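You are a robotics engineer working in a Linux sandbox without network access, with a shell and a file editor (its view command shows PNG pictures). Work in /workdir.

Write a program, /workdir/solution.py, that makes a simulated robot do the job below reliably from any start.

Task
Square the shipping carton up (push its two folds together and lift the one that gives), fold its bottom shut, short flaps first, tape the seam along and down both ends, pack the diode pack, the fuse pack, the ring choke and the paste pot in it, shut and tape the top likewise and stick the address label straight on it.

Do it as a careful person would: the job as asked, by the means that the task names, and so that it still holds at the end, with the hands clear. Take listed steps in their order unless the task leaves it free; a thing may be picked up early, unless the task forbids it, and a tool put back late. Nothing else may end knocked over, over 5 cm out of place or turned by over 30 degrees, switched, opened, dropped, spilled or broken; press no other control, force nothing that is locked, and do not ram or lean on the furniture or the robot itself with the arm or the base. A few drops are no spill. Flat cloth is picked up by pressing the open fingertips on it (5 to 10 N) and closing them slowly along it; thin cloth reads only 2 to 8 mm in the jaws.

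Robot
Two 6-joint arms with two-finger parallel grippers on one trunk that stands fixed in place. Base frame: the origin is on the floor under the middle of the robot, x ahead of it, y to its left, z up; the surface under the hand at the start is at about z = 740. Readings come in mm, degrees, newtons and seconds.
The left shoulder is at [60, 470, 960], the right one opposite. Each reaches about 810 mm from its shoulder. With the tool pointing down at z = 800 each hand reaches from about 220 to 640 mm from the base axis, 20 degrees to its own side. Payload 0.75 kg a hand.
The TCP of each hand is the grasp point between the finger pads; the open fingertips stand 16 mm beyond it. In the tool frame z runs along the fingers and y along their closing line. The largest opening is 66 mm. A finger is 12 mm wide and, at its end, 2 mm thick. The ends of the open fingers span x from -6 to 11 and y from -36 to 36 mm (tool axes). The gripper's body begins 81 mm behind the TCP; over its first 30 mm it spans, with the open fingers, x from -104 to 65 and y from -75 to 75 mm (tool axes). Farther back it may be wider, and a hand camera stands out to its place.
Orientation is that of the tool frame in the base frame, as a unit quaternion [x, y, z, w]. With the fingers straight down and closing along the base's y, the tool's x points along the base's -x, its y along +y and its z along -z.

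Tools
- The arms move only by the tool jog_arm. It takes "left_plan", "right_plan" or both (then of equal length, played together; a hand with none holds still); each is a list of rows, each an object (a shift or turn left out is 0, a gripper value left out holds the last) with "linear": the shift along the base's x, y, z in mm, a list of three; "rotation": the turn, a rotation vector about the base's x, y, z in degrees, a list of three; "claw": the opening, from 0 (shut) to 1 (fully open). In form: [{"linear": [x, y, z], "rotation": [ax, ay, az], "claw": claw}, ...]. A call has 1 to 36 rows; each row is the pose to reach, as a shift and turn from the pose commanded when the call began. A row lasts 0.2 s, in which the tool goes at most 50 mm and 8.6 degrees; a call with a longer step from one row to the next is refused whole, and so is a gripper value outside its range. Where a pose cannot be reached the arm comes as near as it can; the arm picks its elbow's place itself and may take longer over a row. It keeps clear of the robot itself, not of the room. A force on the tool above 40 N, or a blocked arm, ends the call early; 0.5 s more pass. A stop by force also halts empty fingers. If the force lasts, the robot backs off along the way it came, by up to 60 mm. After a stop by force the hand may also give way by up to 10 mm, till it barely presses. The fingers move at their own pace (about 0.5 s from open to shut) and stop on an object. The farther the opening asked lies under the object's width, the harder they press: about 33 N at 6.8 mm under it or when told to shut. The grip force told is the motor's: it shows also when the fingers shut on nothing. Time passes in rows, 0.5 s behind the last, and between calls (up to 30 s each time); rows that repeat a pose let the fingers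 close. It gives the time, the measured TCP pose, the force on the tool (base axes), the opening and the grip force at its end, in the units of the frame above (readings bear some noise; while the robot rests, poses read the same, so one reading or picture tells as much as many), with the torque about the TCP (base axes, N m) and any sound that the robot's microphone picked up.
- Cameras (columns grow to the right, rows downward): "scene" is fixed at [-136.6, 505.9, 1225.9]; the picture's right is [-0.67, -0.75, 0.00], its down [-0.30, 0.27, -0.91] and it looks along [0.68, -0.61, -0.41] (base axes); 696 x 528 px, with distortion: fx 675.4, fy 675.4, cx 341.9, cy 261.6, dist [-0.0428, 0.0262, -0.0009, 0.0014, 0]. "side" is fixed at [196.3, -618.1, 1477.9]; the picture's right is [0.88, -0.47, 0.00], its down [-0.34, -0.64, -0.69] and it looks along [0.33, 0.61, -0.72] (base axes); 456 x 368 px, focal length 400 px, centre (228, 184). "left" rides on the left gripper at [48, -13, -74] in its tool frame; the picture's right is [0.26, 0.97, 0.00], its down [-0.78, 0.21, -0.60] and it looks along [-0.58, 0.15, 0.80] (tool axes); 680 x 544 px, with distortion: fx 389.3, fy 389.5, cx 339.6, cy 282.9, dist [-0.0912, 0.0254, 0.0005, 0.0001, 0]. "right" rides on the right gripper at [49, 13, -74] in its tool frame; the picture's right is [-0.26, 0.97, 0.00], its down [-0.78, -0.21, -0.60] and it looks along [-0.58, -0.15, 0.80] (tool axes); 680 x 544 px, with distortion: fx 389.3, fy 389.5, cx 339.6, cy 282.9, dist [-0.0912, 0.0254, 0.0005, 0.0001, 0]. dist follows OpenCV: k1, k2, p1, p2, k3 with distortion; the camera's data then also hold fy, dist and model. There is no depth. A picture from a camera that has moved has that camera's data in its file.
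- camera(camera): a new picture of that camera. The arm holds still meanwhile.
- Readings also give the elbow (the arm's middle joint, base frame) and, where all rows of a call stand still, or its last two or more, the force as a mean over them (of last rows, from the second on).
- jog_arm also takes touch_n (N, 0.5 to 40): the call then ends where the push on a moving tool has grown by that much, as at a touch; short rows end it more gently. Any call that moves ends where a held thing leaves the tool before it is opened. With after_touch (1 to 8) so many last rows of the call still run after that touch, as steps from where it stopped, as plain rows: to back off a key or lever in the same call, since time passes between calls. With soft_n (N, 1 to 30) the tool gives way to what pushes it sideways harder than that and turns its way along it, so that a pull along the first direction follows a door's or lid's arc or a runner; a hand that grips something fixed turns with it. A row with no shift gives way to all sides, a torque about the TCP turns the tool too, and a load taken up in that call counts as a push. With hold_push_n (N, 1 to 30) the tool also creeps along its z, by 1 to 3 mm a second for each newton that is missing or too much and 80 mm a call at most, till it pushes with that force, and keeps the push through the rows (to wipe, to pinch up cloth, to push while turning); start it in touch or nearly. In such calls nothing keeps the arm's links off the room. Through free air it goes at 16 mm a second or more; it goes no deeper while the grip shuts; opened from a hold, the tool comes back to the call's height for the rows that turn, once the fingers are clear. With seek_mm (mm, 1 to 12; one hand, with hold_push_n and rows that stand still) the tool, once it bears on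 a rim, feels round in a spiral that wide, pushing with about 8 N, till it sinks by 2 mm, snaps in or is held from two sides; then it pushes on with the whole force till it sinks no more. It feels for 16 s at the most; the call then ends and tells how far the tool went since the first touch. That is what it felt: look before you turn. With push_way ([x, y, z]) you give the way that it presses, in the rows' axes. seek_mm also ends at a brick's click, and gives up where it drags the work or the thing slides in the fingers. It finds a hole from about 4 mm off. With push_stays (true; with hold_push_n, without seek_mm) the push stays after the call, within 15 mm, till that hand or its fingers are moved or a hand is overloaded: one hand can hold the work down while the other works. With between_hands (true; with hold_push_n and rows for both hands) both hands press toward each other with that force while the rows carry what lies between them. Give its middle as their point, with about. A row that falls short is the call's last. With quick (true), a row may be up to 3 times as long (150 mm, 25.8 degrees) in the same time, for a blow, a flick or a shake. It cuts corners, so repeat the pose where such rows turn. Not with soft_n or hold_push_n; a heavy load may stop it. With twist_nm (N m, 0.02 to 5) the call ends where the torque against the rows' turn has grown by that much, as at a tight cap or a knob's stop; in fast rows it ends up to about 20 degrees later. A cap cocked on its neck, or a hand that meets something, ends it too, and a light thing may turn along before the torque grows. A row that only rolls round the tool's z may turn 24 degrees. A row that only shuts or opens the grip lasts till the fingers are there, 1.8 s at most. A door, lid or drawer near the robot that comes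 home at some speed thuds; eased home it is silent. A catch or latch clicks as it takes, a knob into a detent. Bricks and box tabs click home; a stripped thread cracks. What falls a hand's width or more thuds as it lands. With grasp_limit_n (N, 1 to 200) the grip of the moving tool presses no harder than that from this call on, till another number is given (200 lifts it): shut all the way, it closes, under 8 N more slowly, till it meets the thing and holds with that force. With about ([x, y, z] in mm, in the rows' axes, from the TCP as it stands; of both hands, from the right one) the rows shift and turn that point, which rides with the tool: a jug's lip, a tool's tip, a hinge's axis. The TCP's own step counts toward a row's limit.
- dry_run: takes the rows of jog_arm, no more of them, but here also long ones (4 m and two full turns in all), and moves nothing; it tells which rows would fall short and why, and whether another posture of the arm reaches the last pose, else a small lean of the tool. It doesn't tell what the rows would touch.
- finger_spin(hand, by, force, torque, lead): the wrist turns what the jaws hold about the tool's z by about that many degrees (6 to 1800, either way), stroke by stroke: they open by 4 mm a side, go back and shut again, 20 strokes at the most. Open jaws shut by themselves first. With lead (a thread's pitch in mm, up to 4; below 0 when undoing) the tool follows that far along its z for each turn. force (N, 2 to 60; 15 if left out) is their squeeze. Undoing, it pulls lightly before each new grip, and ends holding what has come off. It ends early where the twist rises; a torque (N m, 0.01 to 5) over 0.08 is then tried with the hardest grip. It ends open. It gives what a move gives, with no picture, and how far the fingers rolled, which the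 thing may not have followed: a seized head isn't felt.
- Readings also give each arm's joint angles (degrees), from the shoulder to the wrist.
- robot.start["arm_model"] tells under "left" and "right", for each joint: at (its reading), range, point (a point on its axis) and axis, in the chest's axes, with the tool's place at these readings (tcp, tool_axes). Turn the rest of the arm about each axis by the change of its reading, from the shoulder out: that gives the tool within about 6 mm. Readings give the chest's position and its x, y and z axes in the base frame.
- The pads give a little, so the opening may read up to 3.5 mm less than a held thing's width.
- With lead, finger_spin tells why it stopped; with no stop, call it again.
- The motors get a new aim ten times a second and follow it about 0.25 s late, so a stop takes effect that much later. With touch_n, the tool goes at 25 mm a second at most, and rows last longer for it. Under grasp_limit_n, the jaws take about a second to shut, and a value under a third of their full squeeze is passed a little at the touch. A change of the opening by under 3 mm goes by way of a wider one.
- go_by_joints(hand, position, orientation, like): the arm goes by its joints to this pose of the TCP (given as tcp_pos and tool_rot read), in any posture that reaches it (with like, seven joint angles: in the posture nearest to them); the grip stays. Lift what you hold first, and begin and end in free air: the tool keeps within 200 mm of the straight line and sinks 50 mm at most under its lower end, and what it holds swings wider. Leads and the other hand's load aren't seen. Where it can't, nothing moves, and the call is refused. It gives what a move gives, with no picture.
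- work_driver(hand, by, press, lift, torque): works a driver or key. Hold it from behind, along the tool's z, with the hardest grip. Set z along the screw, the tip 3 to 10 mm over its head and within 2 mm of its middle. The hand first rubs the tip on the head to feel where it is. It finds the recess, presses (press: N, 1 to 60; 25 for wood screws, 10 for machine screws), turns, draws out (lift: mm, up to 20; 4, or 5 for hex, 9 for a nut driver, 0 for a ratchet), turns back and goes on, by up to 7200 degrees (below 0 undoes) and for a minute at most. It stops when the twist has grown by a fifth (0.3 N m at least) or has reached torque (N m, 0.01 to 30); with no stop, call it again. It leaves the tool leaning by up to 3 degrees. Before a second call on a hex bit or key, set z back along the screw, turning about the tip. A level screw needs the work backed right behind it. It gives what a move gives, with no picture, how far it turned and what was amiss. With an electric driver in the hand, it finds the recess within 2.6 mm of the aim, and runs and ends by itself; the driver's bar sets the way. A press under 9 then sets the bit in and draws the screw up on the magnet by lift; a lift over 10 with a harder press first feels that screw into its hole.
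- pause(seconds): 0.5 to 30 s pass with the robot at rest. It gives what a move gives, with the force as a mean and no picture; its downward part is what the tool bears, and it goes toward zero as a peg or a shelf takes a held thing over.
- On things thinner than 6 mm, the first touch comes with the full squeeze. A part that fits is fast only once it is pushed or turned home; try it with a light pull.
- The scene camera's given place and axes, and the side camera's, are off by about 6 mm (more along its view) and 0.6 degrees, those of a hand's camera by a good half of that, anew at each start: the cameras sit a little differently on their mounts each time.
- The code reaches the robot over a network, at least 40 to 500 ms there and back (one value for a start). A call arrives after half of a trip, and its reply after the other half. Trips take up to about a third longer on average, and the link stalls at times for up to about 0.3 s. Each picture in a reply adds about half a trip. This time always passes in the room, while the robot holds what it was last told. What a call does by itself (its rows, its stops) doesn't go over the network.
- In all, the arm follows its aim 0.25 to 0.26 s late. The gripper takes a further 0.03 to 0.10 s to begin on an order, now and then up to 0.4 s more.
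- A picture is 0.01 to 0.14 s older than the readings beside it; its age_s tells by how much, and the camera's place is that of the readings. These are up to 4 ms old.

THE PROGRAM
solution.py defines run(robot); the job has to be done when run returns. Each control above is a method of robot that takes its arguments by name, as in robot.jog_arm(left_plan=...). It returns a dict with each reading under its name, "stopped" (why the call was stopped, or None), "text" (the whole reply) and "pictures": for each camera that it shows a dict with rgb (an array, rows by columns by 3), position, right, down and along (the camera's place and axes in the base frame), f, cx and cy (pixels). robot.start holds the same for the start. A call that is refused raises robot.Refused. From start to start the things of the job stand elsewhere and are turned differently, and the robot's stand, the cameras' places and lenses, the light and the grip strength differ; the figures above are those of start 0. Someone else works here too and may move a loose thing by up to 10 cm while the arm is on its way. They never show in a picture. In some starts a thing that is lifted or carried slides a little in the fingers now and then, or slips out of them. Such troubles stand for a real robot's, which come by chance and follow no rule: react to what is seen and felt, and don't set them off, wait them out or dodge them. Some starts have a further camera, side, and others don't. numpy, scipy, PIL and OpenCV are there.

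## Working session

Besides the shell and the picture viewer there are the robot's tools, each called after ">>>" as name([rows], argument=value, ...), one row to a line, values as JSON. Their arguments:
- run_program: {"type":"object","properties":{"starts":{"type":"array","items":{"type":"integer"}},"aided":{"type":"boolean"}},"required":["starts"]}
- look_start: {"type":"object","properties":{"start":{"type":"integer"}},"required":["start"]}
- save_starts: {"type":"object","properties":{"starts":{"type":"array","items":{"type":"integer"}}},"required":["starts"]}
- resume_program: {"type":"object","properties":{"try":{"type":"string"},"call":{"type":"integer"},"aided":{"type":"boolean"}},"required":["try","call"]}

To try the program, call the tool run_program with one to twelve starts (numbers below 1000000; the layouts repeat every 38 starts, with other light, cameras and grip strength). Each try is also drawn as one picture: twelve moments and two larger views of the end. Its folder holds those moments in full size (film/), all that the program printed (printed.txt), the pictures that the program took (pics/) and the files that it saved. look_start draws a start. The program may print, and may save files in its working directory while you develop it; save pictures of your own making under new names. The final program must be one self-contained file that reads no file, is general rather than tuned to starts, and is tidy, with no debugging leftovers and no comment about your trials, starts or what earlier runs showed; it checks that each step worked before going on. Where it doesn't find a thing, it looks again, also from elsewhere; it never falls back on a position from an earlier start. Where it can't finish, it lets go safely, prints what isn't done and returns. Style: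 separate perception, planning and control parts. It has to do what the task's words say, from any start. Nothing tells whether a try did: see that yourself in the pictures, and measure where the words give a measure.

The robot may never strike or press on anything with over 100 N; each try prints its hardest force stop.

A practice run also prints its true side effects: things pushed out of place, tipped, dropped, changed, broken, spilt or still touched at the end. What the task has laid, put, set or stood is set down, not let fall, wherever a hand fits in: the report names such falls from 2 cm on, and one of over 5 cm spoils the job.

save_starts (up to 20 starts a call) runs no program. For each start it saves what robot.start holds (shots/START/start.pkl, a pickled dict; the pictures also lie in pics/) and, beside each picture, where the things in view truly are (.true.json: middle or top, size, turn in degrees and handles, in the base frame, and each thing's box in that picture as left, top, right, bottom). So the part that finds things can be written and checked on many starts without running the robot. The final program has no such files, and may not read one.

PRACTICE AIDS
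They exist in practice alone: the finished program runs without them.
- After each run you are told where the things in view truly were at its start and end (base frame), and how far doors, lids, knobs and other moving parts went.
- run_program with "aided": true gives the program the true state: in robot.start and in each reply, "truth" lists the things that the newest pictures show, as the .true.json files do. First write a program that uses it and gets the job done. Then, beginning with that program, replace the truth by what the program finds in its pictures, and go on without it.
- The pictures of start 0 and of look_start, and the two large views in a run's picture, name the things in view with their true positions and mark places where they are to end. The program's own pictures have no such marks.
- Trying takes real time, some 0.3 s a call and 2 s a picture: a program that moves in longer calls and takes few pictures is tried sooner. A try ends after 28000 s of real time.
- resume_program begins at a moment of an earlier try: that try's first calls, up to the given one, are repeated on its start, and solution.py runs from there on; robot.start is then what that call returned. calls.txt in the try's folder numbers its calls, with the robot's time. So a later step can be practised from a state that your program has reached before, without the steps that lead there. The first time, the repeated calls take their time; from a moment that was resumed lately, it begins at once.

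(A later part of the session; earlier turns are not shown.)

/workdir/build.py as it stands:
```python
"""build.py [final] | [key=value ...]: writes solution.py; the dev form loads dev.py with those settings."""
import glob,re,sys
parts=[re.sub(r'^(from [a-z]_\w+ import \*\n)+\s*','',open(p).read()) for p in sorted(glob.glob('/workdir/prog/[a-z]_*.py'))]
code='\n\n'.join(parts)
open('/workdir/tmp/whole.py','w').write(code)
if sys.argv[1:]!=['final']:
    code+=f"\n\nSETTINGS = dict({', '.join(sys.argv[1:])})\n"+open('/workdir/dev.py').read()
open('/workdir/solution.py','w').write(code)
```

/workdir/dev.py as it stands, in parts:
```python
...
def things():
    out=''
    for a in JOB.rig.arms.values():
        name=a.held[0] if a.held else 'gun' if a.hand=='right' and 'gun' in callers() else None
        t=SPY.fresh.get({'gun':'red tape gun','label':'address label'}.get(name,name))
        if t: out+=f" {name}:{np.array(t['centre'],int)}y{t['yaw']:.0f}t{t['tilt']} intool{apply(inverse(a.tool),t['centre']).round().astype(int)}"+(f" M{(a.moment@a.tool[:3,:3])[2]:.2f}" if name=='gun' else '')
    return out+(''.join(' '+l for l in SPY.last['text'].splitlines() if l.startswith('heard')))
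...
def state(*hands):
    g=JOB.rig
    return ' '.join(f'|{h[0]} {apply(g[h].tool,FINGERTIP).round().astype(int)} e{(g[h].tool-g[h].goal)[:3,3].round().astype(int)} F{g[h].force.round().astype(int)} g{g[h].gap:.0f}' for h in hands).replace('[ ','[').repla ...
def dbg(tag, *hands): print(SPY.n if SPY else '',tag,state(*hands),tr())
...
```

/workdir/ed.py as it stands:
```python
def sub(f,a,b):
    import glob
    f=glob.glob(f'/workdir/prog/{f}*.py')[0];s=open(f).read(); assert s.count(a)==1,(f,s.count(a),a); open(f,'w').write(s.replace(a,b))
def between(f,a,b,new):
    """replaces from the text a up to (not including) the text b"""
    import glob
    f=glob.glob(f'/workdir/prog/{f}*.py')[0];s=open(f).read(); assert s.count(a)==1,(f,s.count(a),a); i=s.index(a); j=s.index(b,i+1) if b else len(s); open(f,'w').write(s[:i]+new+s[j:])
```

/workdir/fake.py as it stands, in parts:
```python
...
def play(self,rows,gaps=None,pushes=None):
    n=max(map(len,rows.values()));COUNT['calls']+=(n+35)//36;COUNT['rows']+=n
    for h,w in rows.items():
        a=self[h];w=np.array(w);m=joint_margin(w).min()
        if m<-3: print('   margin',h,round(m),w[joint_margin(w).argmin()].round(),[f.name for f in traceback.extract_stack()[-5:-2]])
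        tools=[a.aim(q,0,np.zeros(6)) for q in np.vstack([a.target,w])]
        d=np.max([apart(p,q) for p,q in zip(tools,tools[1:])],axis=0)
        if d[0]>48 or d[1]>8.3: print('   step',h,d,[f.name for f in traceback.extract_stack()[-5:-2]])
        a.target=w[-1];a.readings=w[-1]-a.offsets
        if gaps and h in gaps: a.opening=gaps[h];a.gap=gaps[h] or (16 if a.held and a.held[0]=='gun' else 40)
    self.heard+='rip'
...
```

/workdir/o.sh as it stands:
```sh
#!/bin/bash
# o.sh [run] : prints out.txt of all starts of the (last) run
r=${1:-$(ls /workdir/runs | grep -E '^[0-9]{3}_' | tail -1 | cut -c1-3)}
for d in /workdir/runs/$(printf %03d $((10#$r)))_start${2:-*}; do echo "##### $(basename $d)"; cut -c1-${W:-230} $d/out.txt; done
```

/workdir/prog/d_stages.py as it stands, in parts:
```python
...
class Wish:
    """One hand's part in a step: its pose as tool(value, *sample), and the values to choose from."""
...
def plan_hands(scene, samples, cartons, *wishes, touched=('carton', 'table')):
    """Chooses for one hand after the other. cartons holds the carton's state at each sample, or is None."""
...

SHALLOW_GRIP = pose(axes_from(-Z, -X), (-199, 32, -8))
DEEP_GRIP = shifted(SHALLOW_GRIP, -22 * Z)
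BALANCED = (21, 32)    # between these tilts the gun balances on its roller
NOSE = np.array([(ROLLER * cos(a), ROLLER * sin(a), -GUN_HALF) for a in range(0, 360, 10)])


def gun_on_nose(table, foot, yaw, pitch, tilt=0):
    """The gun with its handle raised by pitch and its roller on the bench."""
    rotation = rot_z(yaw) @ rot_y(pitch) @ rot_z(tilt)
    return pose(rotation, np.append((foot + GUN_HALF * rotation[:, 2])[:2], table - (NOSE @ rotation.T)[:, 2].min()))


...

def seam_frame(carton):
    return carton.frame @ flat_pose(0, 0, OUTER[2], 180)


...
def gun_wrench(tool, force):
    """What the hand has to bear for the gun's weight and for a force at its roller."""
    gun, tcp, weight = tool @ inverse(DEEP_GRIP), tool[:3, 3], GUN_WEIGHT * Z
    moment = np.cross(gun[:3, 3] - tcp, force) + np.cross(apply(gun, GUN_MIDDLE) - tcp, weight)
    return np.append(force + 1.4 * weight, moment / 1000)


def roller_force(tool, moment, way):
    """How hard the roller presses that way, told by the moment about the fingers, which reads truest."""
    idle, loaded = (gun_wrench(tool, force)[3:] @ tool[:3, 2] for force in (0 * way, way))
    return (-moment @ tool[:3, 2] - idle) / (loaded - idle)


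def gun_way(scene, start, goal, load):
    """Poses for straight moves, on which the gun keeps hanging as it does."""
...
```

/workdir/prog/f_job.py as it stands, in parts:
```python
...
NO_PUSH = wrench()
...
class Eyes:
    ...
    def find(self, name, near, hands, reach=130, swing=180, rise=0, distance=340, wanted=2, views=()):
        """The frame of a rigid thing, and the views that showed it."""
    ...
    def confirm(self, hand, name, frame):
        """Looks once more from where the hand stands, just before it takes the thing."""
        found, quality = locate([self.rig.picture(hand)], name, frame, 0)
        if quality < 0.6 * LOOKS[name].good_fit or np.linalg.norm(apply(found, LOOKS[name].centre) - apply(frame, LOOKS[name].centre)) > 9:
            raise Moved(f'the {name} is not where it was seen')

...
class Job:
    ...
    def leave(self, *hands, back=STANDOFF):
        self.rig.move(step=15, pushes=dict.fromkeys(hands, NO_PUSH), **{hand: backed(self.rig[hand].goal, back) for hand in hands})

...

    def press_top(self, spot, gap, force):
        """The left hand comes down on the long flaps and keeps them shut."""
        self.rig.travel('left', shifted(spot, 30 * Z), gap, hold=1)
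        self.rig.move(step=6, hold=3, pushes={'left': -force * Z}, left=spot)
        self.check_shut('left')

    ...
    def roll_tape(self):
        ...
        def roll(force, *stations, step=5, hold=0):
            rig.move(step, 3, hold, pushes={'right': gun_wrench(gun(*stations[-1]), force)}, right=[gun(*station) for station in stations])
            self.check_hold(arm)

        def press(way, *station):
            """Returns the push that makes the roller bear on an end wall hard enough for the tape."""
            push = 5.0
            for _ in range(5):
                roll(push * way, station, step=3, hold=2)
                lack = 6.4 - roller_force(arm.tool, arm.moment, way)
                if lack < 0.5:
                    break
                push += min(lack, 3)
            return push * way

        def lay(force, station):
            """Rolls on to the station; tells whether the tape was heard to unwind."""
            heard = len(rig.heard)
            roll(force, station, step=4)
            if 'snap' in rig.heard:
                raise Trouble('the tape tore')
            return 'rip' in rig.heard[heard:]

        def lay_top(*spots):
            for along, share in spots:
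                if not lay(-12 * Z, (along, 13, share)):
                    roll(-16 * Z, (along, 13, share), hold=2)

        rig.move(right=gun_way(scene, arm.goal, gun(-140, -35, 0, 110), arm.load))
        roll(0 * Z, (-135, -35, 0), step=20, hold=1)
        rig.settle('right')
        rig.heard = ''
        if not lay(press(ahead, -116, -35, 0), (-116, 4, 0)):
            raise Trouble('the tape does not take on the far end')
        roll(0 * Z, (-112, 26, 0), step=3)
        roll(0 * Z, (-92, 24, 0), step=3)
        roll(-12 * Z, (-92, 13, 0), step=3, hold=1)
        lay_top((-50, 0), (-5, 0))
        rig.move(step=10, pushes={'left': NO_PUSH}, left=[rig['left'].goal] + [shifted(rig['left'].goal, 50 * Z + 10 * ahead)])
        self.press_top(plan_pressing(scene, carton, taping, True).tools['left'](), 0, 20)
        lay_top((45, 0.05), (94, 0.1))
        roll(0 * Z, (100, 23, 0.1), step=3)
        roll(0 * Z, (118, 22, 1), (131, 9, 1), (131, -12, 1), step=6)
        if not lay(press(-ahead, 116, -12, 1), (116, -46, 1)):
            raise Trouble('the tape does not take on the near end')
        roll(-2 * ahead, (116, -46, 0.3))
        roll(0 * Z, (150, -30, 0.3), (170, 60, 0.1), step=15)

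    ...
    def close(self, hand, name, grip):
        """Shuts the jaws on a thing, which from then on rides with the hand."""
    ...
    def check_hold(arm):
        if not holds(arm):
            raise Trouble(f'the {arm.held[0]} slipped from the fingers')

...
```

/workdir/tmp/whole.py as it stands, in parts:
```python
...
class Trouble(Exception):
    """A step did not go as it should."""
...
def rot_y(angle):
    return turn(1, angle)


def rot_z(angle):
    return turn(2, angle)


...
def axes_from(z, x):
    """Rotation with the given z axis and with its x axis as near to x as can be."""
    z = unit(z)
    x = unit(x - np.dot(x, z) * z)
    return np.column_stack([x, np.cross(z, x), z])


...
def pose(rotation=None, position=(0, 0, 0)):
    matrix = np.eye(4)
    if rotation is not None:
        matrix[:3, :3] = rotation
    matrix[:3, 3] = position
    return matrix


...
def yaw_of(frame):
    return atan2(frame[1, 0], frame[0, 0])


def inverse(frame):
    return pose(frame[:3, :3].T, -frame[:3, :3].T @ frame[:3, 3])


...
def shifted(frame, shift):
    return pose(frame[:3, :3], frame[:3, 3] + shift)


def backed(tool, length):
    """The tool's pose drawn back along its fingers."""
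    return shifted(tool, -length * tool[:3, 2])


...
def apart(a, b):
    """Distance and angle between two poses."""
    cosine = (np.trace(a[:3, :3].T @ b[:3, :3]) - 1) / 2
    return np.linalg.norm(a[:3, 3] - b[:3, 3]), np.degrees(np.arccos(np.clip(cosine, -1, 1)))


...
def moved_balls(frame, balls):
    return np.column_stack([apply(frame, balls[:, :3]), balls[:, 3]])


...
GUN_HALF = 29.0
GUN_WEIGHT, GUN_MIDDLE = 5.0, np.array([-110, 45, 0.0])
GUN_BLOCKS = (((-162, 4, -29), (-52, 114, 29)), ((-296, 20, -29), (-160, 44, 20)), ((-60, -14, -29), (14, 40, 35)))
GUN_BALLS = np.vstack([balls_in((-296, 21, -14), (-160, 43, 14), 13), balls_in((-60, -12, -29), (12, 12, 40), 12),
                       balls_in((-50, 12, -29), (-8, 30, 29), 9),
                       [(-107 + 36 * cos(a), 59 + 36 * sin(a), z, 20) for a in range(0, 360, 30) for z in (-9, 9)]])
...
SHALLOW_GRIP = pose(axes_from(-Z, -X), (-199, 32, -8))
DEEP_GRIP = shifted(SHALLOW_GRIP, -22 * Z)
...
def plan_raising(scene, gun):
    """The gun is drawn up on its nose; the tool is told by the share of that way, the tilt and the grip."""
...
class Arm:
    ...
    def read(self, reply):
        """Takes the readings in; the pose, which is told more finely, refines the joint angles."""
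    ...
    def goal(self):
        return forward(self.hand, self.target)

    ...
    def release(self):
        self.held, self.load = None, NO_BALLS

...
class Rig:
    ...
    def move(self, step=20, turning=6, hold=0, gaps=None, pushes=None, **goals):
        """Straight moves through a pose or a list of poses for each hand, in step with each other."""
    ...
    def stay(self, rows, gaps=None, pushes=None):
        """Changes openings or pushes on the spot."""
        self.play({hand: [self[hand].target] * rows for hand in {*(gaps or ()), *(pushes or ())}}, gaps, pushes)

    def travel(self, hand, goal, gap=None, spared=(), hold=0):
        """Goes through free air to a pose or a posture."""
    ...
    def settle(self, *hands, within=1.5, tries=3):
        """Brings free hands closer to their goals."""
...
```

View /workdir/tmp/a.png

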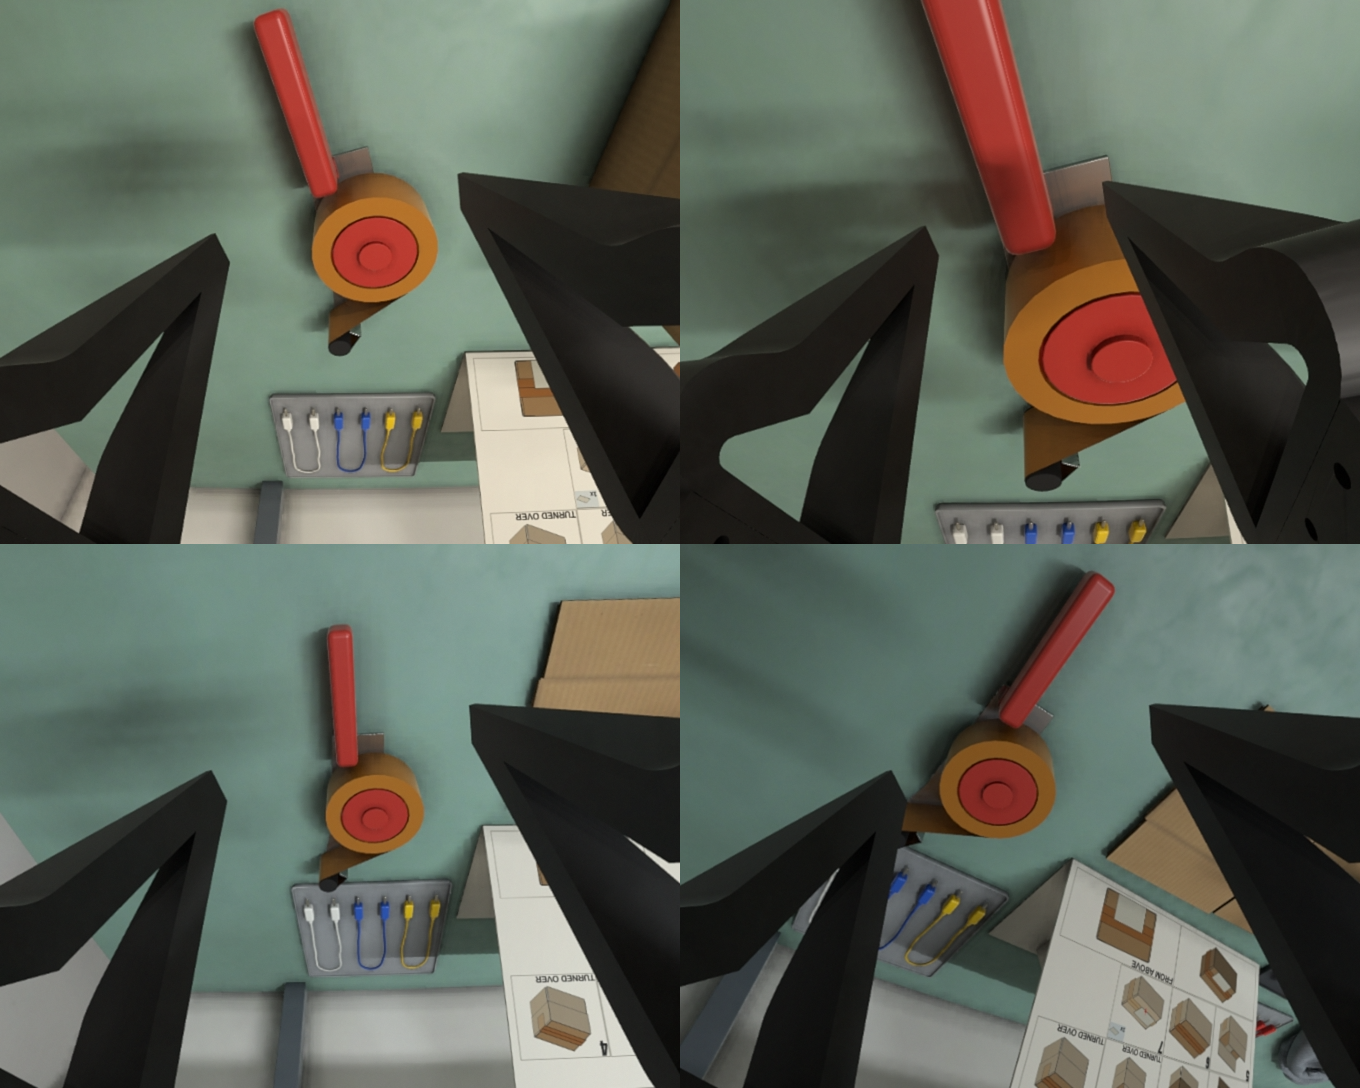

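```bash
cd /workdir && cat runs/035_start0/solution.py | head -60; head -30 runs/035_start0/out.txt | cut -c1-220; echo; cat runs/044_start0/solution.py | head -70
```

```text
import sys; sys.path.insert(0,'/workdir/src')
from steps import *
def job(g):
    g.watch=('c','red tape gun');B=bframe(g,(413,-100,-5));g.w['gun']=[];g.w['carton']=carton_boxes(B,(88,88,53,45));g.held['right']=gun_balls(H);g.gapc['right']=22
    S=B@pose(Rz(180),[0,0,49]);g.say(B[:3,3])
    G=lambda s,z,t:gun_at(S,s,z,t)@H
    RL=lean(135,38,0);P=lambda u,z,w=0:tip(RL,app(B,[u,w,49+z]))
    g.goto('left',P(-45,70),claw=1);g.settle('left');g.w['carton']=[]
    g.path(left=P(-45,1),step=6,push=dict(left=-Z*22),hold=2);g.rep('pressed');g.w['carton']=carton_boxes(B,(90,90,90,90))
    g.goto('right',sh(G(-135,-50,6),[0,-130,0]),br=None);g.path(right=G(-130,-50,6));g.settle('right');g.rep('ready');g.pic('side')
    X=S[:3,0];Wr=lambda F,t=3:np.r_[F+Z*5,np.cross((gun_at(S,0,0,t)[:3,3]-G(0,0,t)[:3,3])/1000,F)]
    g.path(right=G(-116,-50,6),step=4);g.rep('touch')
    g.path(right=G(-116,-50,6),push=dict(right=Wr(X*4),left=-Z*22-X*3),hold=2);g.rep('4N');g.pic('side')
    g.path(right=G(-116,-25,6),step=5);g.rep('up')
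    g.path(right=G(-116,0,6),step=5);g.rep('up');g.pic('side')
    g.path(right=[G(-103.5-12.5*cs(a),12.5*sn(a),6) for a in (30,60,90)],push=dict(right=Wr(-Z*6+X*3)));g.rep('edge');g.pic('scene')
    g.path(right=G(-70,12.5,6),step=6);g.rep('top')
    g.path(right=G(-30,12.5,0),step=6);g.rep('top');g.pic('scene');g.pic('side')
run=session(job,(34,185))
185 [ 413.5 -100.7  858. ]
187 joints left [-0.2 -0.   0.1 -1.1  0.5  1. ] 1.8 t: 463.0
188 settle 0 [array([1.1, 0.2])]
189 pressed | l e[-1 -1  0] F[ 1 -5 18] gap65 | r e[ 0  1 -3] F[ 1  0 -3] gap22 bbf=89.9 btf=1.3 fbf=90.3 ftf=3.4 lbf=90.0 lw=87.2 rbf=90.0 c[404.0, -192.0, 856.0]y-4.0t90 red tape gun[538.0, -498.0, 941.0]y147.0t91
192 settle 1 [array([1.3, 0.3])]
192 ready | l e[-1 -1 -1] F[ 1 -4 18] gap65 | r e[ 1  0 -1] F[-12  -3  -2] gap22 bbf=90.3 btf=1.1 fbf=90.3 lbf=90.0 lw=87.2 rbf=90.0 c[404.0, -192.0, 856.0]y-4.0t90 red tape gun[577.0, -128.0, 995.0]y-3.0t90
194 touch | l e[-1 -1  0] F[ 0 -4 17] gap65 | r e[ 4 -2 -6] F[16  4 -8] gap22 bbf=90.3 btf=1.1 fbf=90.3 lbf=90.0 lw=87.2 rbf=90.0 c[404.0, -192.0, 856.0]y-4.0t90 red tape gun[565.0, -128.0, 990.0]y-5.0t90
195 4N | l e[-1 -1 -1] F[ 1 -3 18] gap65 | r e[ 0  2 -6] F[13  4 -9] gap22 bbf=90.3 btf=1.1 fbf=90.3 lbf=90.0 lw=87.2 rbf=90.0 c[404.0, -192.0, 856.0]y-4.0t90 red tape gun[562.0, -125.0, 991.0]y-5.0t90
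197 up | l e[-1 -1 -1] F[ 1 -3 17] gap65 | r e[-1  3 -7] F[  6   0 -12] gap22 bbf=90.3 btf=1.1 fbf=90.3 lbf=90.0 lw=87.2 rbf=90.0 c[404.0, -192.0, 856.0]y-4.0t90 red tape gun[562.0, -124.0, 1014.0]y-2.0t91
198 up | l e[-1 -1 -1] F[ 1 -2 17] gap65 | r e[-1  3 -6] F[  5   1 -11] gap22 bbf=90.3 btf=1.1 fbf=90.3 lbf=90.0 lw=87.2 rbf=90.0 c[404.0, -192.0, 856.0]y-4.0t90 red tape gun[562.0, -123.0, 1040.0]y-3.0t90
200 edge | l e[-1 -1 -1] F[ 1 -2 17] gap65 | r e[  5  -2 -10] F[17  5 -6] gap22 bbf=90.3 btf=1.1 fbf=90.3 lbf=90.0 lw=87.2 rbf=90.0 c[404.0, -192.0, 856.0]y-4.0t90 red tape gun[557.0, -128.0, 1049.0]y-7.0t90
202 !! ['heard: rip, rip']
202 top | l e[-1 -1 -1] F[ 1  0 17] gap65 | r e[ 9 -7 -8] F[17  3 -5] gap22 bbf=90.3 btf=1.1 fbf=90.3 lbf=90.0 lw=87.2 rbf=90.0 c[404.0, -192.0, 856.0]y-4.0t90 red tape gun[535.0, -129.0, 1054.0]y-4.0t91
203 top | l e[-1 -1 -1] F[ 1 -2 17] gap65 | r e[ 12 -11  -3] F[17  3 -4] gap25 bbf=90.3 btf=1.1 fbf=90.3 lbf=90.0 lw=87.2 rbf=90.0 c[404.0, -192.0, 856.0]y-4.0t90 red tape gun[522.0, -130.0, 1058.0]y-2.0t92

import sys; sys.path.insert(0,'/workdir/src')
from steps import *
def capacity(g,t,fs):
    G=t.G;g.path(right=G(100,45,65),push=dict(right=t.W(Z*0,65)));g.path(right=G(80,14,65),step=5)
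    for f in fs:
        g.path(right=G(80,13,65),hold=2,push=dict(right=t.W(-Z*f,65)));t.rep(f)
        if g.r and g.R.gap>25: break
    g.path(right=G(100,45,65),push=dict(right=t.W(Z*0,65)),step=8);g.path(right=G(170,60,0));t.rep('off')
def job(g):
    t=Tape(g,(413,-120,-3));t.rep('')
    capacity(g,t,(4,6,8,9,10,11))
    n=np.array([8,0,-29.]);G1=pose(Rz(-45),[368,-450,771]);n0=app(G1,n)
    def way(H): return [pose(R,n0+min(s*4,1)*np.array([50,0,0])+s*np.array([20,20,0])+Z*dz-R@n)@H for s,dz,R in[(s,0,Rz(-45-40*s)@Ry(65*s)) for s in np.linspace(0,1,13)]+[(1,60,Rz(-90)@Ry(90))]]
    P=way(H);g.path(right=P[-1],push=dict(right=Z*5));g.path(right=P[-2],step=8);g.path(right=P[-3:5:-1],push=dict(right=Z*4));t.rep('half');g.path(right=P[5::-1],push=dict(right=Z*0));t.rep('down');g.pic('scene')
    g.held['right']=np.zeros((0,4));g.path(right=P[0],claw=dict(right=.55),hold=3);H2=sh(H,[0,0,-22]);P=way(H2);g.path(right=P[0],step=6);g.settle('right');g.pic('right')
    g.path(right=P[0],claw=dict(right=0),hold=4);g.rep('shut','right');g.pic('right');t.H=H2;g.held['right']=gun_balls(H2)
    g.path(right=P[1:7],push=dict(right=Z*2));g.path(right=P[7:-1],push=dict(right=Z*4));g.path(right=P[-1],push=dict(right=Z*5));g.pic('scene')
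    g.path(right=t.G(170,60,0));t.rep('back');capacity(g,t,(4,6,8,10,12,14,16));g.pic('scene')
run=session(job,(43,247))
```

```bash
cd /workdir && cat > patch.py <<'E'
def fetch_gun(self):
    rig, scene, arm = self.rig, self.scene, self.rig['right']
    scene.gun, _ = self.eyes.find('gun', scene.gun, ('right',), swing=40, distance=330, wanted=1)
    raised = plan_raising(scene, scene.gun).tools['right']
    rig.travel('right', backed(raised(0, 0, SHALLOW_GRIP), 80), 48, hold=2)
    rig.move(step=15, hold=1, right=raised(0, 0, SHALLOW_GRIP))
    rig.settle('right')
    self.gun_home = scene.gun
    self.close('right', 'gun', SHALLOW_GRIP)
    for shares, force in ((np.arange(1, 7) / 16, 2), (np.arange(7, 17) / 16, 3)):
        rig.move(pushes={'right': force * Z}, right=[raised(share, 0, SHALLOW_GRIP) for share in shares])
    for T in (34,31,28,25):
        rig.move(hold=2, pushes={'right': Z}, right=raised(1, T, SHALLOW_GRIP)); print(SPY.n,T,'shut',things(),state('right'))
        rig.stay(5, gaps={'right': 28}, pushes={'right': NO_PUSH}); print(SPY.n,T,'open',things(),state('right'))
        rig.stay(5); print(SPY.n,T,'open',things(),state('right'))
        rig.stay(4, gaps={'right': 0})
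    raise Trouble('end')
Job.fetch_gun=fetch_gun
E
sed -i 's/rig.stay(5); /rig.stay(5,gaps={"right":31}); /' patch.py
python build.py "resume=(54,7)" once=1 until=8 "snap=('fetch_gun>stay',)" "cams=('scene',)"
```

```text
(no output)
```

>>> resume_program(try="054_start0", call=213, aided=true)

```text
start 0: the program ran to its end; ended at 635 s after 38 calls; force stops 0; side effects: parcel back bottom is still touched; parcel front bottom is still touched; parcel gun is still touched; picture: runs/059_start0/film.png
truly, at the start (base frame, mm): shipping carton middle [476.0, -103.0, 742.0], turned -80.0 degrees; diode pack middle [593.0, 246.0, 759.0], turned -83.0 degrees; shipping carton inside top [437.0, -110.0, 813.0], turned -80.0 degrees; fuse pack middle [604.0, 150.0, 760.0], turned -83.0 degrees; ring choke middle [517.0, 240.0, 756.0], turned -83.0 degrees; paste pot middle [528.0, 146.0, 760.0], turned -83.0 degrees; address label middle [344.0, 214.0, 815.0], turned -93.0 degrees; label feeder middle [370.0, 213.0, 777.0], turned -93.0 degrees; shipping carton left bottom flap middle [395.0, -87.0, 748.0], turned to 0.0 degrees (shut 90.0, open 0.0); shipping carton front bottom flap middle [396.0, -117.0, 742.0], turned to 0.0 degrees (shut 90.0, open 0.0); shipping carton left wall middle [471.0, -74.0, 748.0], turned to 2.0 degrees (shut 90.0, open 0.0); shipping carton back bottom flap middle [419.0, -255.0, 751.0], turned to 0.0 degrees (shut 90.0, open 0.0); goods tray middle [560.0, 200.0, 746.0], turned -83.0 degrees; shipping carton left top flap middle [548.0, -61.0, 748.0], turned to 0.0 degrees (shut 90.0, open 0.0); shipping carton right bottom flap middle [428.0, -284.0, 744.0], turned to -0.0 degrees (shut 90.0, open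 0.0); shipping carton back wall middle [499.0, -241.0, 751.0], turned to 178.0 degrees (shut 90.0, open 0.0)
truly, at the end (base frame, mm): shipping carton middle [399.0, -241.0, 856.0], turned -3.0 degrees; diode pack middle [593.0, 246.0, 759.0], turned -83.0 degrees; shipping carton inside top [403.0, -169.0, 896.0], turned -3.0 degrees; fuse pack middle [604.0, 150.0, 760.0], turned -83.0 degrees; ring choke middle [517.0, 240.0, 756.0], turned -83.0 degrees; paste pot middle [528.0, 146.0, 760.0], turned -83.0 degrees; address label middle [344.0, 214.0, 815.0], turned -93.0 degrees; shipping carton left bottom flap middle [340.0, -167.0, 898.0], turned to 90.0 degrees (shut 90.0, open 0.0); shipping carton back bottom flap middle [411.0, -134.0, 902.0], turned to 90.3 degrees (shut 90.0, open 0.0); shipping carton front bottom flap middle [401.0, -205.0, 902.0], turned to 90.3 degrees (shut 90.0, open 0.0); shipping carton left wall middle [304.0, -164.0, 856.0], turned to 87.2 degrees (shut 90.0, open 0.0); shipping carton back wall middle [413.0, -98.0, 856.0], turned to 92.8 degrees (shut 90.0, open 0.0); red tape gun middle [501.0, -505.0, 895.0], turned -13.0 degrees; shipping carton right bottom flap middle [472.0, -172.0, 898.0], turned to 90.0 degrees (shut 90.0, open 0.0); shipping carton left top flap middle [304.0, -164.0, 779.0], turned to 0.0 degrees (shut 90.0, open 0.0); shipping carton back top flap middle [413.0, -99.0, 775.0], turned to 0.6 degrees (shut 90.0, open 0.0)
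truly, parts that move: shipping carton left bottom flap turns from 90 (shut) to 0 (open) degrees: 0 at the start, 0 to 90 on the way, 90 at the end; shipping carton front bottom flap turns from 90 (shut) to 0 (open) degrees: 0 at the start, 0 to 90.4 on the way, 90.3 at the end; shipping carton left wall turns from 90 (shut) to 0 (open) degrees: 2 at the start, 2 to 87.3 on the way, 87.2 at the end; shipping carton back bottom flap turns from 90 (shut) to 0 (open) degrees: 0 at the start, 0 to 90.3 on the way, 90.3 at the end; shipping carton left top flap turns from 90 (shut) to 0 (open) degrees: 0 at the start, 0 to 0 on the way, 0 at the end; shipping carton right bottom flap turns from 90 (shut) to 0 (open) degrees: -0 at the start, -0 to 90 on the way, 90 at the end; shipping carton back wall turns from 90 (shut) to 0 (open) degrees: 178 at the start, 92.7 to 178 on the way, 92.8 at the end; shipping carton back top flap turns from 90 (shut) to 0 (open) degrees: 1.9 at the start, 0.6 to 1.9 on the way, 0.6 at the end
```

```bash
cd /workdir && ./o.sh
```

```text
##### 059_start0
== 7 taping the bottom call 213 t558 real 0
225   see mine[ 409 -232  856]y-3 sk90 up[90 90 90 90] -> mine[ 405 -232  856]y-3 sk90 up[90 90 90 90] | true  c[ 399 -241  856]y-3t90
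236 34 shut  gun:[ 447 -493  900]y-12t93 intool[-49  14 -12] M0.28 |r [420 -453 937] e[3 2 -1] F[ 4 -1 -10] g22
237 34 open  gun:[ 453 -489  897]y-13t90 intool[-56  13  -5] M-0.01 |r [420 -454 939] e[3 2 1] F[6 -3 -7] g28
238 34 open  gun:[ 452 -489  897]y-13t90 intool[-56  12  -5] M-0.06 |r [419 -454 939] e[2 2 1] F[4 -2 -6] g31
240 31 shut  gun:[ 463 -494  900]y-12t91 intool[-57  15  -6] M0.04 |r [430 -458 944] e[4 0 2] F[-6 4 4] g22
241 31 open  gun:[ 471 -495  896]y-13t90 intool[-65  18  -4] M0.00 |r [431 -459 945] e[5 0 3] F[-6 4 3] g28
242 31 open  gun:[ 470 -495  896]y-13t90 intool[-64  16  -5] M-0.00 |r [432 -459 945] e[5 0 3] F[-4 1 3] g31
244 28 shut  gun:[ 479 -499  899]y-12t91 intool[-66  18  -5] M-0.19 |r [440 -462 950] e[4 0 4] F[-6 2 3] g23
245 28 open  gun:[ 488 -501  895]y-13t90 intool[-72  26  -4] M-0.06 |r [440 -462 949] e[5 0 3] F[-4 2 2] g28
246 28 open  gun:[ 488 -501  895]y-13t90 intool[-72  26  -4] M-0.01 |r [440 -462 949] e[5 0 3] F[-5 3 2] g31
248 25 shut  gun:[ 496 -504  897]y-12t93 intool[-73  26  -5] M-0.29 |r [450 -465 953] e[4 1 4] F[-6 3 5] g24
249 25 open  gun:[ 500 -504  895]y-13t90 intool[-74  32  -4] M-0.04 |r [449 -465 952] e[4 1 3] F[-2 2 3] g28
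250 25 open  gun:[ 500 -504  894]y-13t90 intool[-74  32  -4] M-0.02 |r [449 -465 951] e[4 1 2] F[-5 2 4] g31
251 FAILED ("Trouble('end')", ['tape', 'fetch_gun'])
== end call 251 t635 real 135 cpu 5
```

```bash
cd /workdir && python - <<'E'
s=open('patch.py').read()
i=s.index('    for T in');j=s.index("    raise Trouble('end')")
s=s[:i]+'''    def say(*a): print(SPY.n,*a,things(),state('right'))
    for T in (27,24,30,27):
        rig.move(hold=1, pushes={'right': 3*Z}, right=shifted(raised(1, T, SHALLOW_GRIP),8*Z)); say(T,'hang')
        rig.move(step=4,hold=2, pushes={'right': NO_PUSH}, right=shifted(raised(1, T, SHALLOW_GRIP),-7*Z)); say(T,'down')
        rig.stay(4, gaps={'right': 28}); say(T,'open')
        rig.stay(4, gaps={'right': 32}); say(T,'open')
        rig.move(step=4,hold=2, right=raised(1, T, SHALLOW_GRIP)); say(T,'up')
        if T==27 and say.__dict__.get('n'):
            rig.move(step=4,hold=2, right=raised(1, T, DEEP_GRIP)); say(T,'deep')
            rig.settle('right'); say(T,'deep')
        say.n=1
        rig.stay(4, gaps={'right': 0}); say(T,'shut')
'''+s[j:]
open('patch.py','w').write(s)
E
python build.py "resume=(54,7)" once=1 until=8
```

```text
(no output)
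```

>>> resume_program(try="054_start0", call=213, aided=true)

```text
start 0: the program ran to its end; ended at 647 s after 47 calls; force stops 0; side effects: parcel back bottom is still touched; parcel front bottom is still touched; parcel gun is still touched; picture: runs/060_start0/film.png
truly, at the start (base frame, mm): shipping carton middle [476.0, -103.0, 742.0], turned -80.0 degrees; diode pack middle [593.0, 246.0, 759.0], turned -83.0 degrees; shipping carton inside top [437.0, -110.0, 813.0], turned -80.0 degrees; fuse pack middle [604.0, 150.0, 760.0], turned -83.0 degrees; ring choke middle [517.0, 240.0, 756.0], turned -83.0 degrees; paste pot middle [528.0, 146.0, 760.0], turned -83.0 degrees; address label middle [344.0, 214.0, 815.0], turned -93.0 degrees; label feeder middle [370.0, 213.0, 777.0], turned -93.0 degrees; shipping carton left bottom flap middle [395.0, -87.0, 748.0], turned to 0.0 degrees (shut 90.0, open 0.0); shipping carton front bottom flap middle [396.0, -117.0, 742.0], turned to 0.0 degrees (shut 90.0, open 0.0); shipping carton left wall middle [471.0, -74.0, 748.0], turned to 2.0 degrees (shut 90.0, open 0.0); shipping carton back bottom flap middle [419.0, -255.0, 751.0], turned to 0.0 degrees (shut 90.0, open 0.0); goods tray middle [560.0, 200.0, 746.0], turned -83.0 degrees; shipping carton left top flap middle [548.0, -61.0, 748.0], turned to 0.0 degrees (shut 90.0, open 0.0); shipping carton right bottom flap middle [428.0, -284.0, 744.0], turned to -0.0 degrees (shut 90.0, open 0.0); shipping carton back wall middle [499.0, -241.0, 751.0], turned to 178.0 degrees (shut 90.0, open 0.0)
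truly, at the end (base frame, mm): shipping carton middle [399.0, -240.0, 856.0], turned -3.0 degrees; diode pack middle [593.0, 246.0, 759.0], turned -83.0 degrees; shipping carton inside top [403.0, -169.0, 896.0], turned -3.0 degrees; fuse pack middle [604.0, 150.0, 760.0], turned -83.0 degrees; ring choke middle [517.0, 240.0, 756.0], turned -83.0 degrees; paste pot middle [528.0, 146.0, 760.0], turned -83.0 degrees; address label middle [344.0, 214.0, 815.0], turned -93.0 degrees; shipping carton left bottom flap middle [340.0, -167.0, 898.0], turned to 90.0 degrees (shut 90.0, open 0.0); shipping carton back bottom flap middle [411.0, -133.0, 902.0], turned to 90.3 degrees (shut 90.0, open 0.0); shipping carton front bottom flap middle [401.0, -205.0, 902.0], turned to 90.3 degrees (shut 90.0, open 0.0); shipping carton left wall middle [304.0, -163.0, 856.0], turned to 87.2 degrees (shut 90.0, open 0.0); shipping carton back wall middle [413.0, -97.0, 856.0], turned to 92.8 degrees (shut 90.0, open 0.0); shipping carton right bottom flap middle [472.0, -171.0, 898.0], turned to 90.0 degrees (shut 90.0, open 0.0); red tape gun middle [513.0, -510.0, 885.0], turned -29.0 degrees; shipping carton left top flap middle [304.0, -163.0, 779.0], turned to 0.0 degrees (shut 90.0, open 0.0); shipping carton back top flap middle [413.0, -98.0, 775.0], turned to 1.2 degrees (shut 90.0, open 0.0)
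truly, parts that move: shipping carton left bottom flap turns from 90 (shut) to 0 (open) degrees: 0 at the start, 0 to 90 on the way, 90 at the end; shipping carton front bottom flap turns from 90 (shut) to 0 (open) degrees: 0 at the start, 0 to 90.3 on the way, 90.3 at the end; shipping carton left wall turns from 90 (shut) to 0 (open) degrees: 2 at the start, 2 to 87.3 on the way, 87.2 at the end; shipping carton back bottom flap turns from 90 (shut) to 0 (open) degrees: 0 at the start, 0 to 90.3 on the way, 90.3 at the end; shipping carton left top flap turns from 90 (shut) to 0 (open) degrees: 0 at the start, 0 to 0 on the way, 0 at the end; shipping carton right bottom flap turns from 90 (shut) to 0 (open) degrees: -0 at the start, -0 to 90 on the way, 90 at the end; shipping carton back wall turns from 90 (shut) to 0 (open) degrees: 178 at the start, 92.7 to 178 on the way, 92.8 at the end; shipping carton back top flap turns from 90 (shut) to 0 (open) degrees: 1.9 at the start, 1.2 to 1.9 on the way, 1.2 at the end
```

```bash
cd /workdir && ./o.sh
```

```text
##### 060_start0
== 7 taping the bottom call 213 t558 real 0
223   see mine[ 409 -232  856]y-3 sk90 up[90 90 90 90] -> mine[ 406 -232  856]y-3 sk90 up[90 90 90 90] | true  c[ 399 -240  856]y-3t90
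234 27 hang  gun:[ 465 -504  909]y-13t92 intool[-52  14 -17] M0.25 |r [442 -461 953] e[3 2 -2] F[ 8 -5 -12] g22
235 27 down  gun:[ 467 -506  901]y-15t92 intool[-51  14 -17] M-0.28 |r [442 -463 942] e[3 1 2] F[-5 4 10] g22
236 27 open  gun:[ 467 -500  900]y-18t90 intool[-47  14 -10] M0.00 |r [442 -463 938] e[3 0 -2] F[-1 1 3] g28
237 27 open  gun:[ 464 -500  899]y-18t90 intool[-47  13 -11] M-0.02 |r [441 -463 937] e[3 0 -3] F[-3 2 4] g32
238 27 up  gun:[ 466 -500  900]y-18t90 intool[-54  12 -11] M-0.05 |r [441 -462 945] e[2 1 -2] F[5 -2 -7] g32
239 27 shut  gun:[ 469 -501  900]y-18t90 intool[-56  15 -10] M0.01 |r [440 -463 946] e[2 1 -2] F[3 -2 0] g22
240 24 hang  gun:[ 473 -504  904]y-17t91 intool[-56  13 -11] M0.17 |r [450 -466 954] e[1 0 -4] F[ 1  0 -12] g22
241 24 down  gun:[ 481 -506  901]y-18t91 intool[-56  13 -12] M-0.34 |r [454 -467 948] e[6 0 4] F[-4 4 12] g22
242 24 open  gun:[ 478 -503  900]y-20t90 intool[-50  15 -10] M-0.03 |r [454 -467 942] e[5 0 -1] F[1 0 3] g28
243 24 open  gun:[ 476 -503  900]y-20t90 intool[-49  14 -10] M-0.04 |r [453 -467 941] e[4 0 -2] F[-2 1 2] g32
244 24 up  gun:[ 478 -503  901]y-20t90 intool[-57  12 -10] M-0.01 |r [453 -466 950] e[4 0 0] F[6 -4 -8] g32
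245 24 shut  gun:[ 480 -504  901]y-20t90 intool[-59  14 -10] M-0.03 |r [452 -466 951] e[4 0 1] F[6 -4 1] g22
246 30 hang  gun:[ 461 -498  901]y-20t90 intool[-58  14 -10] M0.29 |r [431 -459 949] e[2 0 -3] F[7 -4 -6] g22
247 30 down  gun:[ 467 -501  897]y-21t90 intool[-58  14 -11] M-0.57 |r [433 -461 940] e[4 -1 4] F[-3 2 11] g22
248 30 open  gun:[ 483 -508  888]y-21t90 intool[-70  32 -11] M-0.08 |r [432 -460 934] e[3 -1 -2] F[0 0 2] g28
249 30 open  gun:[ 483 -508  886]y-21t90 intool[-69  33 -11] M-0.06 |r [432 -460 932] e[2 -1 -5] F[-4 3 2] g32
250 30 up  gun:[ 487 -509  888]y-21t90 intool[-78  33 -11] M-0.02 |r [431 -460 942] e[2 -1 -2] F[6 -4 -8] g32
251 30 shut  gun:[ 488 -510  889]y-22t90 intool[-80  33 -12] M-0.14 |r [431 -460 943] e[2 0 0] F[6 -5 -1] g25
252 27 hang  gun:[ 494 -513  894]y-22t90 intool[-82  29 -12] M-0.17 |r [442 -464 955] e[3 -1 0] F[-1 0 -7] g24
253 27 down  gun:[ 498 -514  890]y-22t90 intool[-81  29 -13] M-0.90 |r [442 -464 945] e[3 -1 4] F[-5 1 10] g24
254 27 open  gun:[ 504 -516  885]y-22t90 intool[-80  44 -13] M-0.05 |r [441 -463 938] e[2 0 -2] F[-6 4 2] g28
255 27 open  gun:[ 505 -516  884]y-22t90 intool[-79  45 -12] M-0.04 |r [442 -463 937] e[3 0 -4] F[-6 4 3] g33
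256 27 up  gun:[ 508 -517  885]y-22t90 intool[-87  45 -12] M-0.04 |r [442 -463 944] e[3 0 -3] F[3 -1 -8] g33
257 27 deep  gun:[ 512 -509  884]y-28t90 intool[-90  48 -24] M0.04 |r [446 -442 945] e[-1 0 -3] F[6 -4 -8] g33
259 27 deep  gun:[ 513 -510  885]y-28t90 intool[-92  49 -26] M-0.05 |r [445 -441 947] e[-1 1 0] F[6 -2 -6] g33
260 27 shut  gun:[ 513 -510  885]y-29t87 intool[-94  47 -26] M-0.27 |r [445 -441 948] e[-2 1 0] F[5 -2 0] g28
260 FAILED ("Trouble('end')", ['tape', 'fetch_gun'])
== end call 260 t647 real 153 cpu 3
```

```bash
cd /workdir && rm patch.py && python - <<'E'
from ed import *
sub('d_s','''SHALLOW_GRIP = pose(axes_from(-Z, -X), (-199, 32, -8))
DEEP_GRIP = shifted(SHALLOW_GRIP, -22 * Z)
BALANCED = (21, 32)    # between these tilts the gun balances on its roller
''','''GUN_GRIP = pose(axes_from(-Z, -X), (-193, 32, -11))
''')
between('d_s','def gun_on_nose','def seam_frame','''def gun_on_nose(table, foot, yaw, pitch):
    """The gun with its handle raised by pitch and its roller on the bench."""
    rotation = rot_z(yaw) @ rot_y(pitch)
    return pose(rotation, np.append((foot + GUN_HALF * rotation[:, 2])[:2], table - (NOSE @ rotation.T)[:, 2].min()))


def plan_raising(scene, gun):
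    """The gun would pivot in the jaws if lifted level, so it is drawn up on its nose; the tool takes the share of that way."""
    def tool(value, share):
        foot, yaw = value
        drawn = np.interp(share, (0.07, 0.75), (0, 1))
        return gun_on_nose(scene.table, (1 - drawn) * gun[:3, 3] + drawn * foot,
                           yaw_of(gun) + drawn * (yaw - yaw_of(gun)), 90 * share) @ GUN_GRIP

    options = [(np.linalg.norm((x, y) - gun[:2, 3]) / 60 + abs(yaw + 90) / 15, (np.array([x, y, 0]), yaw))
               for x in (400, 450, 500) for y in (-380, -430, -480, -530) for yaw in (-90, -110, -70)]
    load = moved_balls(inverse(GUN_GRIP), GUN_BALLS[GUN_BALLS[:, 0] < -60])
    return plan_hands(replace(scene, gun=None), [(share,) for share in (0, 0.25, 0.5, 0.75, 1)], None,
                      Wish('right', tool, options, 30, 54, load, 0), touched=('table',))


''')
s=open('prog/d_stages.py').read().replace('DEEP_GRIP','GUN_GRIP');open('prog/d_stages.py','w').write(s)
sub('b_','np.array([-110, 45, 0.0])','np.array([-113, 43, 0.0])')
between('f_','    def fetch_gun','    def press_top','''    def fetch_gun(self):
        rig, scene = self.rig, self.scene
        scene.gun, _ = self.eyes.find('gun', scene.gun, ('right',), swing=180 if self.gun_home is not None else 40, distance=330, wanted=1)
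        plan = plan_raising(scene, scene.gun)
        if plan.score < 0:
            raise Trouble('the gun cannot be raised where it lies')
        raised = plan.tools['right']
        rig.travel('right', backed(raised(0), 80), 44, hold=2)
        if self.wary:
            self.eyes.confirm('right', 'gun', scene.gun)
        rig.move(step=15, hold=1, right=backed(raised(0), 12))
        rig.settle('right')
        rig.move(step=4, hold=1, right=raised(0))
        self.gun_home = scene.gun if self.gun_home is None else self.gun_home
        self.close('right', 'gun', GUN_GRIP)
        for shares, force in ((np.arange(1, 7) / 16, 2), (np.arange(7, 17) / 16, 3)):
            rig.move(pushes={'right': force * Z}, right=[raised(share) for share in shares])
        hanging = shifted(raised(1), 45 * Z)
        rig.move(step=12, pushes={'right': gun_wrench(hanging, 0 * Z)}, right=hanging)
        self.check_hold(rig['right'])

    def return_gun(self):
        rig, scene, arm = self.rig, self.scene, self.rig['right']
        raised = plan_raising(scene, self.gun_home).tools['right']
        over = shifted(raised(1), 45 * Z)
        if arm.goal[2, 3] > over[2, 3] - 20:
            rig.move(right=gun_way(scene, arm.goal, over, arm.load))
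        upright = min(1, np.degrees(np.arcsin(-(arm.goal @ inverse(GUN_GRIP))[2, 0].clip(-1, 0))) / 88)
        for shares, force in ((np.linspace(upright, upright * 0.4, 10), 4), (np.linspace(upright * 0.4, 0, 7), 1)):
            rig.move(step=15, pushes={'right': force * Z}, right=[raised(share) for share in shares])
        rig.stay(4, gaps={'right': 44}, pushes={'right': NO_PUSH})
        arm.release()
        scene.gun = self.gun_home
        self.leave('right', back=80)
        scene.gun, _ = self.eyes.find('gun', scene.gun, ('right',), distance=330, wanted=1)
        distance, angle = apart(scene.gun, self.gun_home)
        if distance > 35 or angle > 20:
            raise Trouble('the gun is not back in its place')
        self.gun_home = None

''')
between('f_','        def press(way, *station):','        def lay(force','''        def press(way, force, *station):
            """Returns the push that makes the roller bear on an end wall with that force; much more would twist the gun."""
            push = 4.0
            for _ in range(6):
                roll(push * way, station, step=3, hold=2)
                lack = force - roller_force(arm.tool, arm.moment, way)
                if lack < 0.3:
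                    break
                push += min(lack, 2.5)
            return push * way

''')
sub('f_','''        roll(0 * Z, (-135, -35, 0), step=20, hold=1)
        rig.settle('right')
        rig.heard = ''
        if not lay(press(ahead, -116, -35, 0), (-116, 4, 0)):
            raise Trouble('the tape does not take on the far end')
''','''        rig.heard = ''
        for force in (5, 5.7, 6.4):
            roll(0 * Z, (-135, -35, 0), step=20, hold=1)
            rig.settle('right')
            if lay(press(ahead, force, -116, -35, 0), (-116, 0, 0)):
                break
        else:
            raise Trouble('the tape does not take on the far end')
''')
sub('f_','press(-ahead, 116, -12, 1)','press(-ahead, force, 116, -12, 1)')
s=open('dev.py').read()
s=s.replace("g{g[h].gap:.0f}'","g{g[h].gap:.1f}/{SPY.last.get(h+\"_grip_force\",0):.0f}'").replace("+(f\" M{(a.moment@a.tool[:3,:3])[2]:.2f}\"","+(f\" M{(a.moment@a.tool[:3,:3])[2]:.2f}\"")
open('dev.py','w').write(s)
E
grep -n "SHALLOW\|DEEP\|BALANCED" prog/*.py; sed -i 's/(16 if a.held/(22 if a.held/' fake.py; python build.py "resume=(54,7)" once=1 until=9 "snap=('lay_top','carry>move')" "cams=('scene',)"
```

```text
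(no output)
```

>>> resume_program(try="054_start0", call=213, aided=true)

```text
start 0: the program ran to its end; ended at 653 s after 51 calls; force stops 0; side effects: parcel back bottom is still touched; parcel gun is still touched; picture: runs/061_start0/film.png
truly, at the start (base frame, mm): shipping carton middle [476.0, -103.0, 742.0], turned -80.0 degrees; diode pack middle [593.0, 246.0, 759.0], turned -83.0 degrees; shipping carton inside top [437.0, -110.0, 813.0], turned -80.0 degrees; fuse pack middle [604.0, 150.0, 760.0], turned -83.0 degrees; ring choke middle [517.0, 240.0, 756.0], turned -83.0 degrees; paste pot middle [528.0, 146.0, 760.0], turned -83.0 degrees; address label middle [344.0, 214.0, 815.0], turned -93.0 degrees; label feeder middle [370.0, 213.0, 777.0], turned -93.0 degrees; shipping carton left bottom flap middle [395.0, -87.0, 748.0], turned to 0.0 degrees (shut 90.0, open 0.0); shipping carton front bottom flap middle [396.0, -117.0, 742.0], turned to 0.0 degrees (shut 90.0, open 0.0); shipping carton left wall middle [471.0, -74.0, 748.0], turned to 2.0 degrees (shut 90.0, open 0.0); shipping carton back bottom flap middle [419.0, -255.0, 751.0], turned to 0.0 degrees (shut 90.0, open 0.0); goods tray middle [560.0, 200.0, 746.0], turned -83.0 degrees; shipping carton left top flap middle [548.0, -61.0, 748.0], turned to 0.0 degrees (shut 90.0, open 0.0); shipping carton right bottom flap middle [428.0, -284.0, 744.0], turned to -0.0 degrees (shut 90.0, open 0.0); shipping carton back wall middle [499.0, -241.0, 751.0], turned to 178.0 degrees (shut 90.0, open 0.0)
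truly, at the end (base frame, mm): shipping carton middle [399.0, -242.0, 856.0], turned -3.0 degrees; diode pack middle [593.0, 246.0, 759.0], turned -83.0 degrees; shipping carton inside top [403.0, -171.0, 896.0], turned -3.0 degrees; fuse pack middle [604.0, 150.0, 760.0], turned -83.0 degrees; ring choke middle [517.0, 240.0, 756.0], turned -83.0 degrees; paste pot middle [528.0, 146.0, 760.0], turned -83.0 degrees; address label middle [344.0, 214.0, 815.0], turned -93.0 degrees; shipping carton back bottom flap middle [411.0, -135.0, 902.0], turned to 90.3 degrees (shut 90.0, open 0.0); shipping carton back wall middle [413.0, -99.0, 856.0], turned to 92.8 degrees (shut 90.0, open 0.0); red tape gun middle [332.0, -164.0, 1066.0], turned -7.0 degrees; shipping carton left bottom flap middle [340.0, -169.0, 898.0], turned to 90.0 degrees (shut 90.0, open 0.0); shipping carton front bottom flap middle [401.0, -207.0, 902.0], turned to 90.2 degrees (shut 90.0, open 0.0); shipping carton right bottom flap middle [472.0, -173.0, 898.0], turned to 90.0 degrees (shut 90.0, open 0.0); shipping carton left wall middle [304.0, -165.0, 856.0], turned to 87.2 degrees (shut 90.0, open 0.0); shipping carton back top flap middle [413.0, -99.0, 775.0], turned to -0.4 degrees (shut 90.0, open 0.0); shipping carton left top flap middle [304.0, -165.0, 779.0], turned to 0.0 degrees (shut 90.0, open 0.0)
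truly, parts that move: shipping carton left bottom flap turns from 90 (shut) to 0 (open) degrees: 0 at the start, 0 to 90 on the way, 90 at the end; shipping carton front bottom flap turns from 90 (shut) to 0 (open) degrees: 0 at the start, 0 to 90.3 on the way, 90.2 at the end; shipping carton left wall turns from 90 (shut) to 0 (open) degrees: 2 at the start, 2 to 87.3 on the way, 87.2 at the end; shipping carton back bottom flap turns from 90 (shut) to 0 (open) degrees: 0 at the start, 0 to 90.3 on the way, 90.3 at the end; shipping carton left top flap turns from 90 (shut) to 0 (open) degrees: 0 at the start, 0 to 0 on the way, 0 at the end; shipping carton right bottom flap turns from 90 (shut) to 0 (open) degrees: -0 at the start, -0 to 90 on the way, 90 at the end; shipping carton back wall turns from 90 (shut) to 0 (open) degrees: 178 at the start, 92.7 to 178 on the way, 92.8 at the end; shipping carton back top flap turns from 90 (shut) to 0 (open) degrees: 1.9 at the start, -0.6 to 2.3 on the way, -0.4 at the end
```

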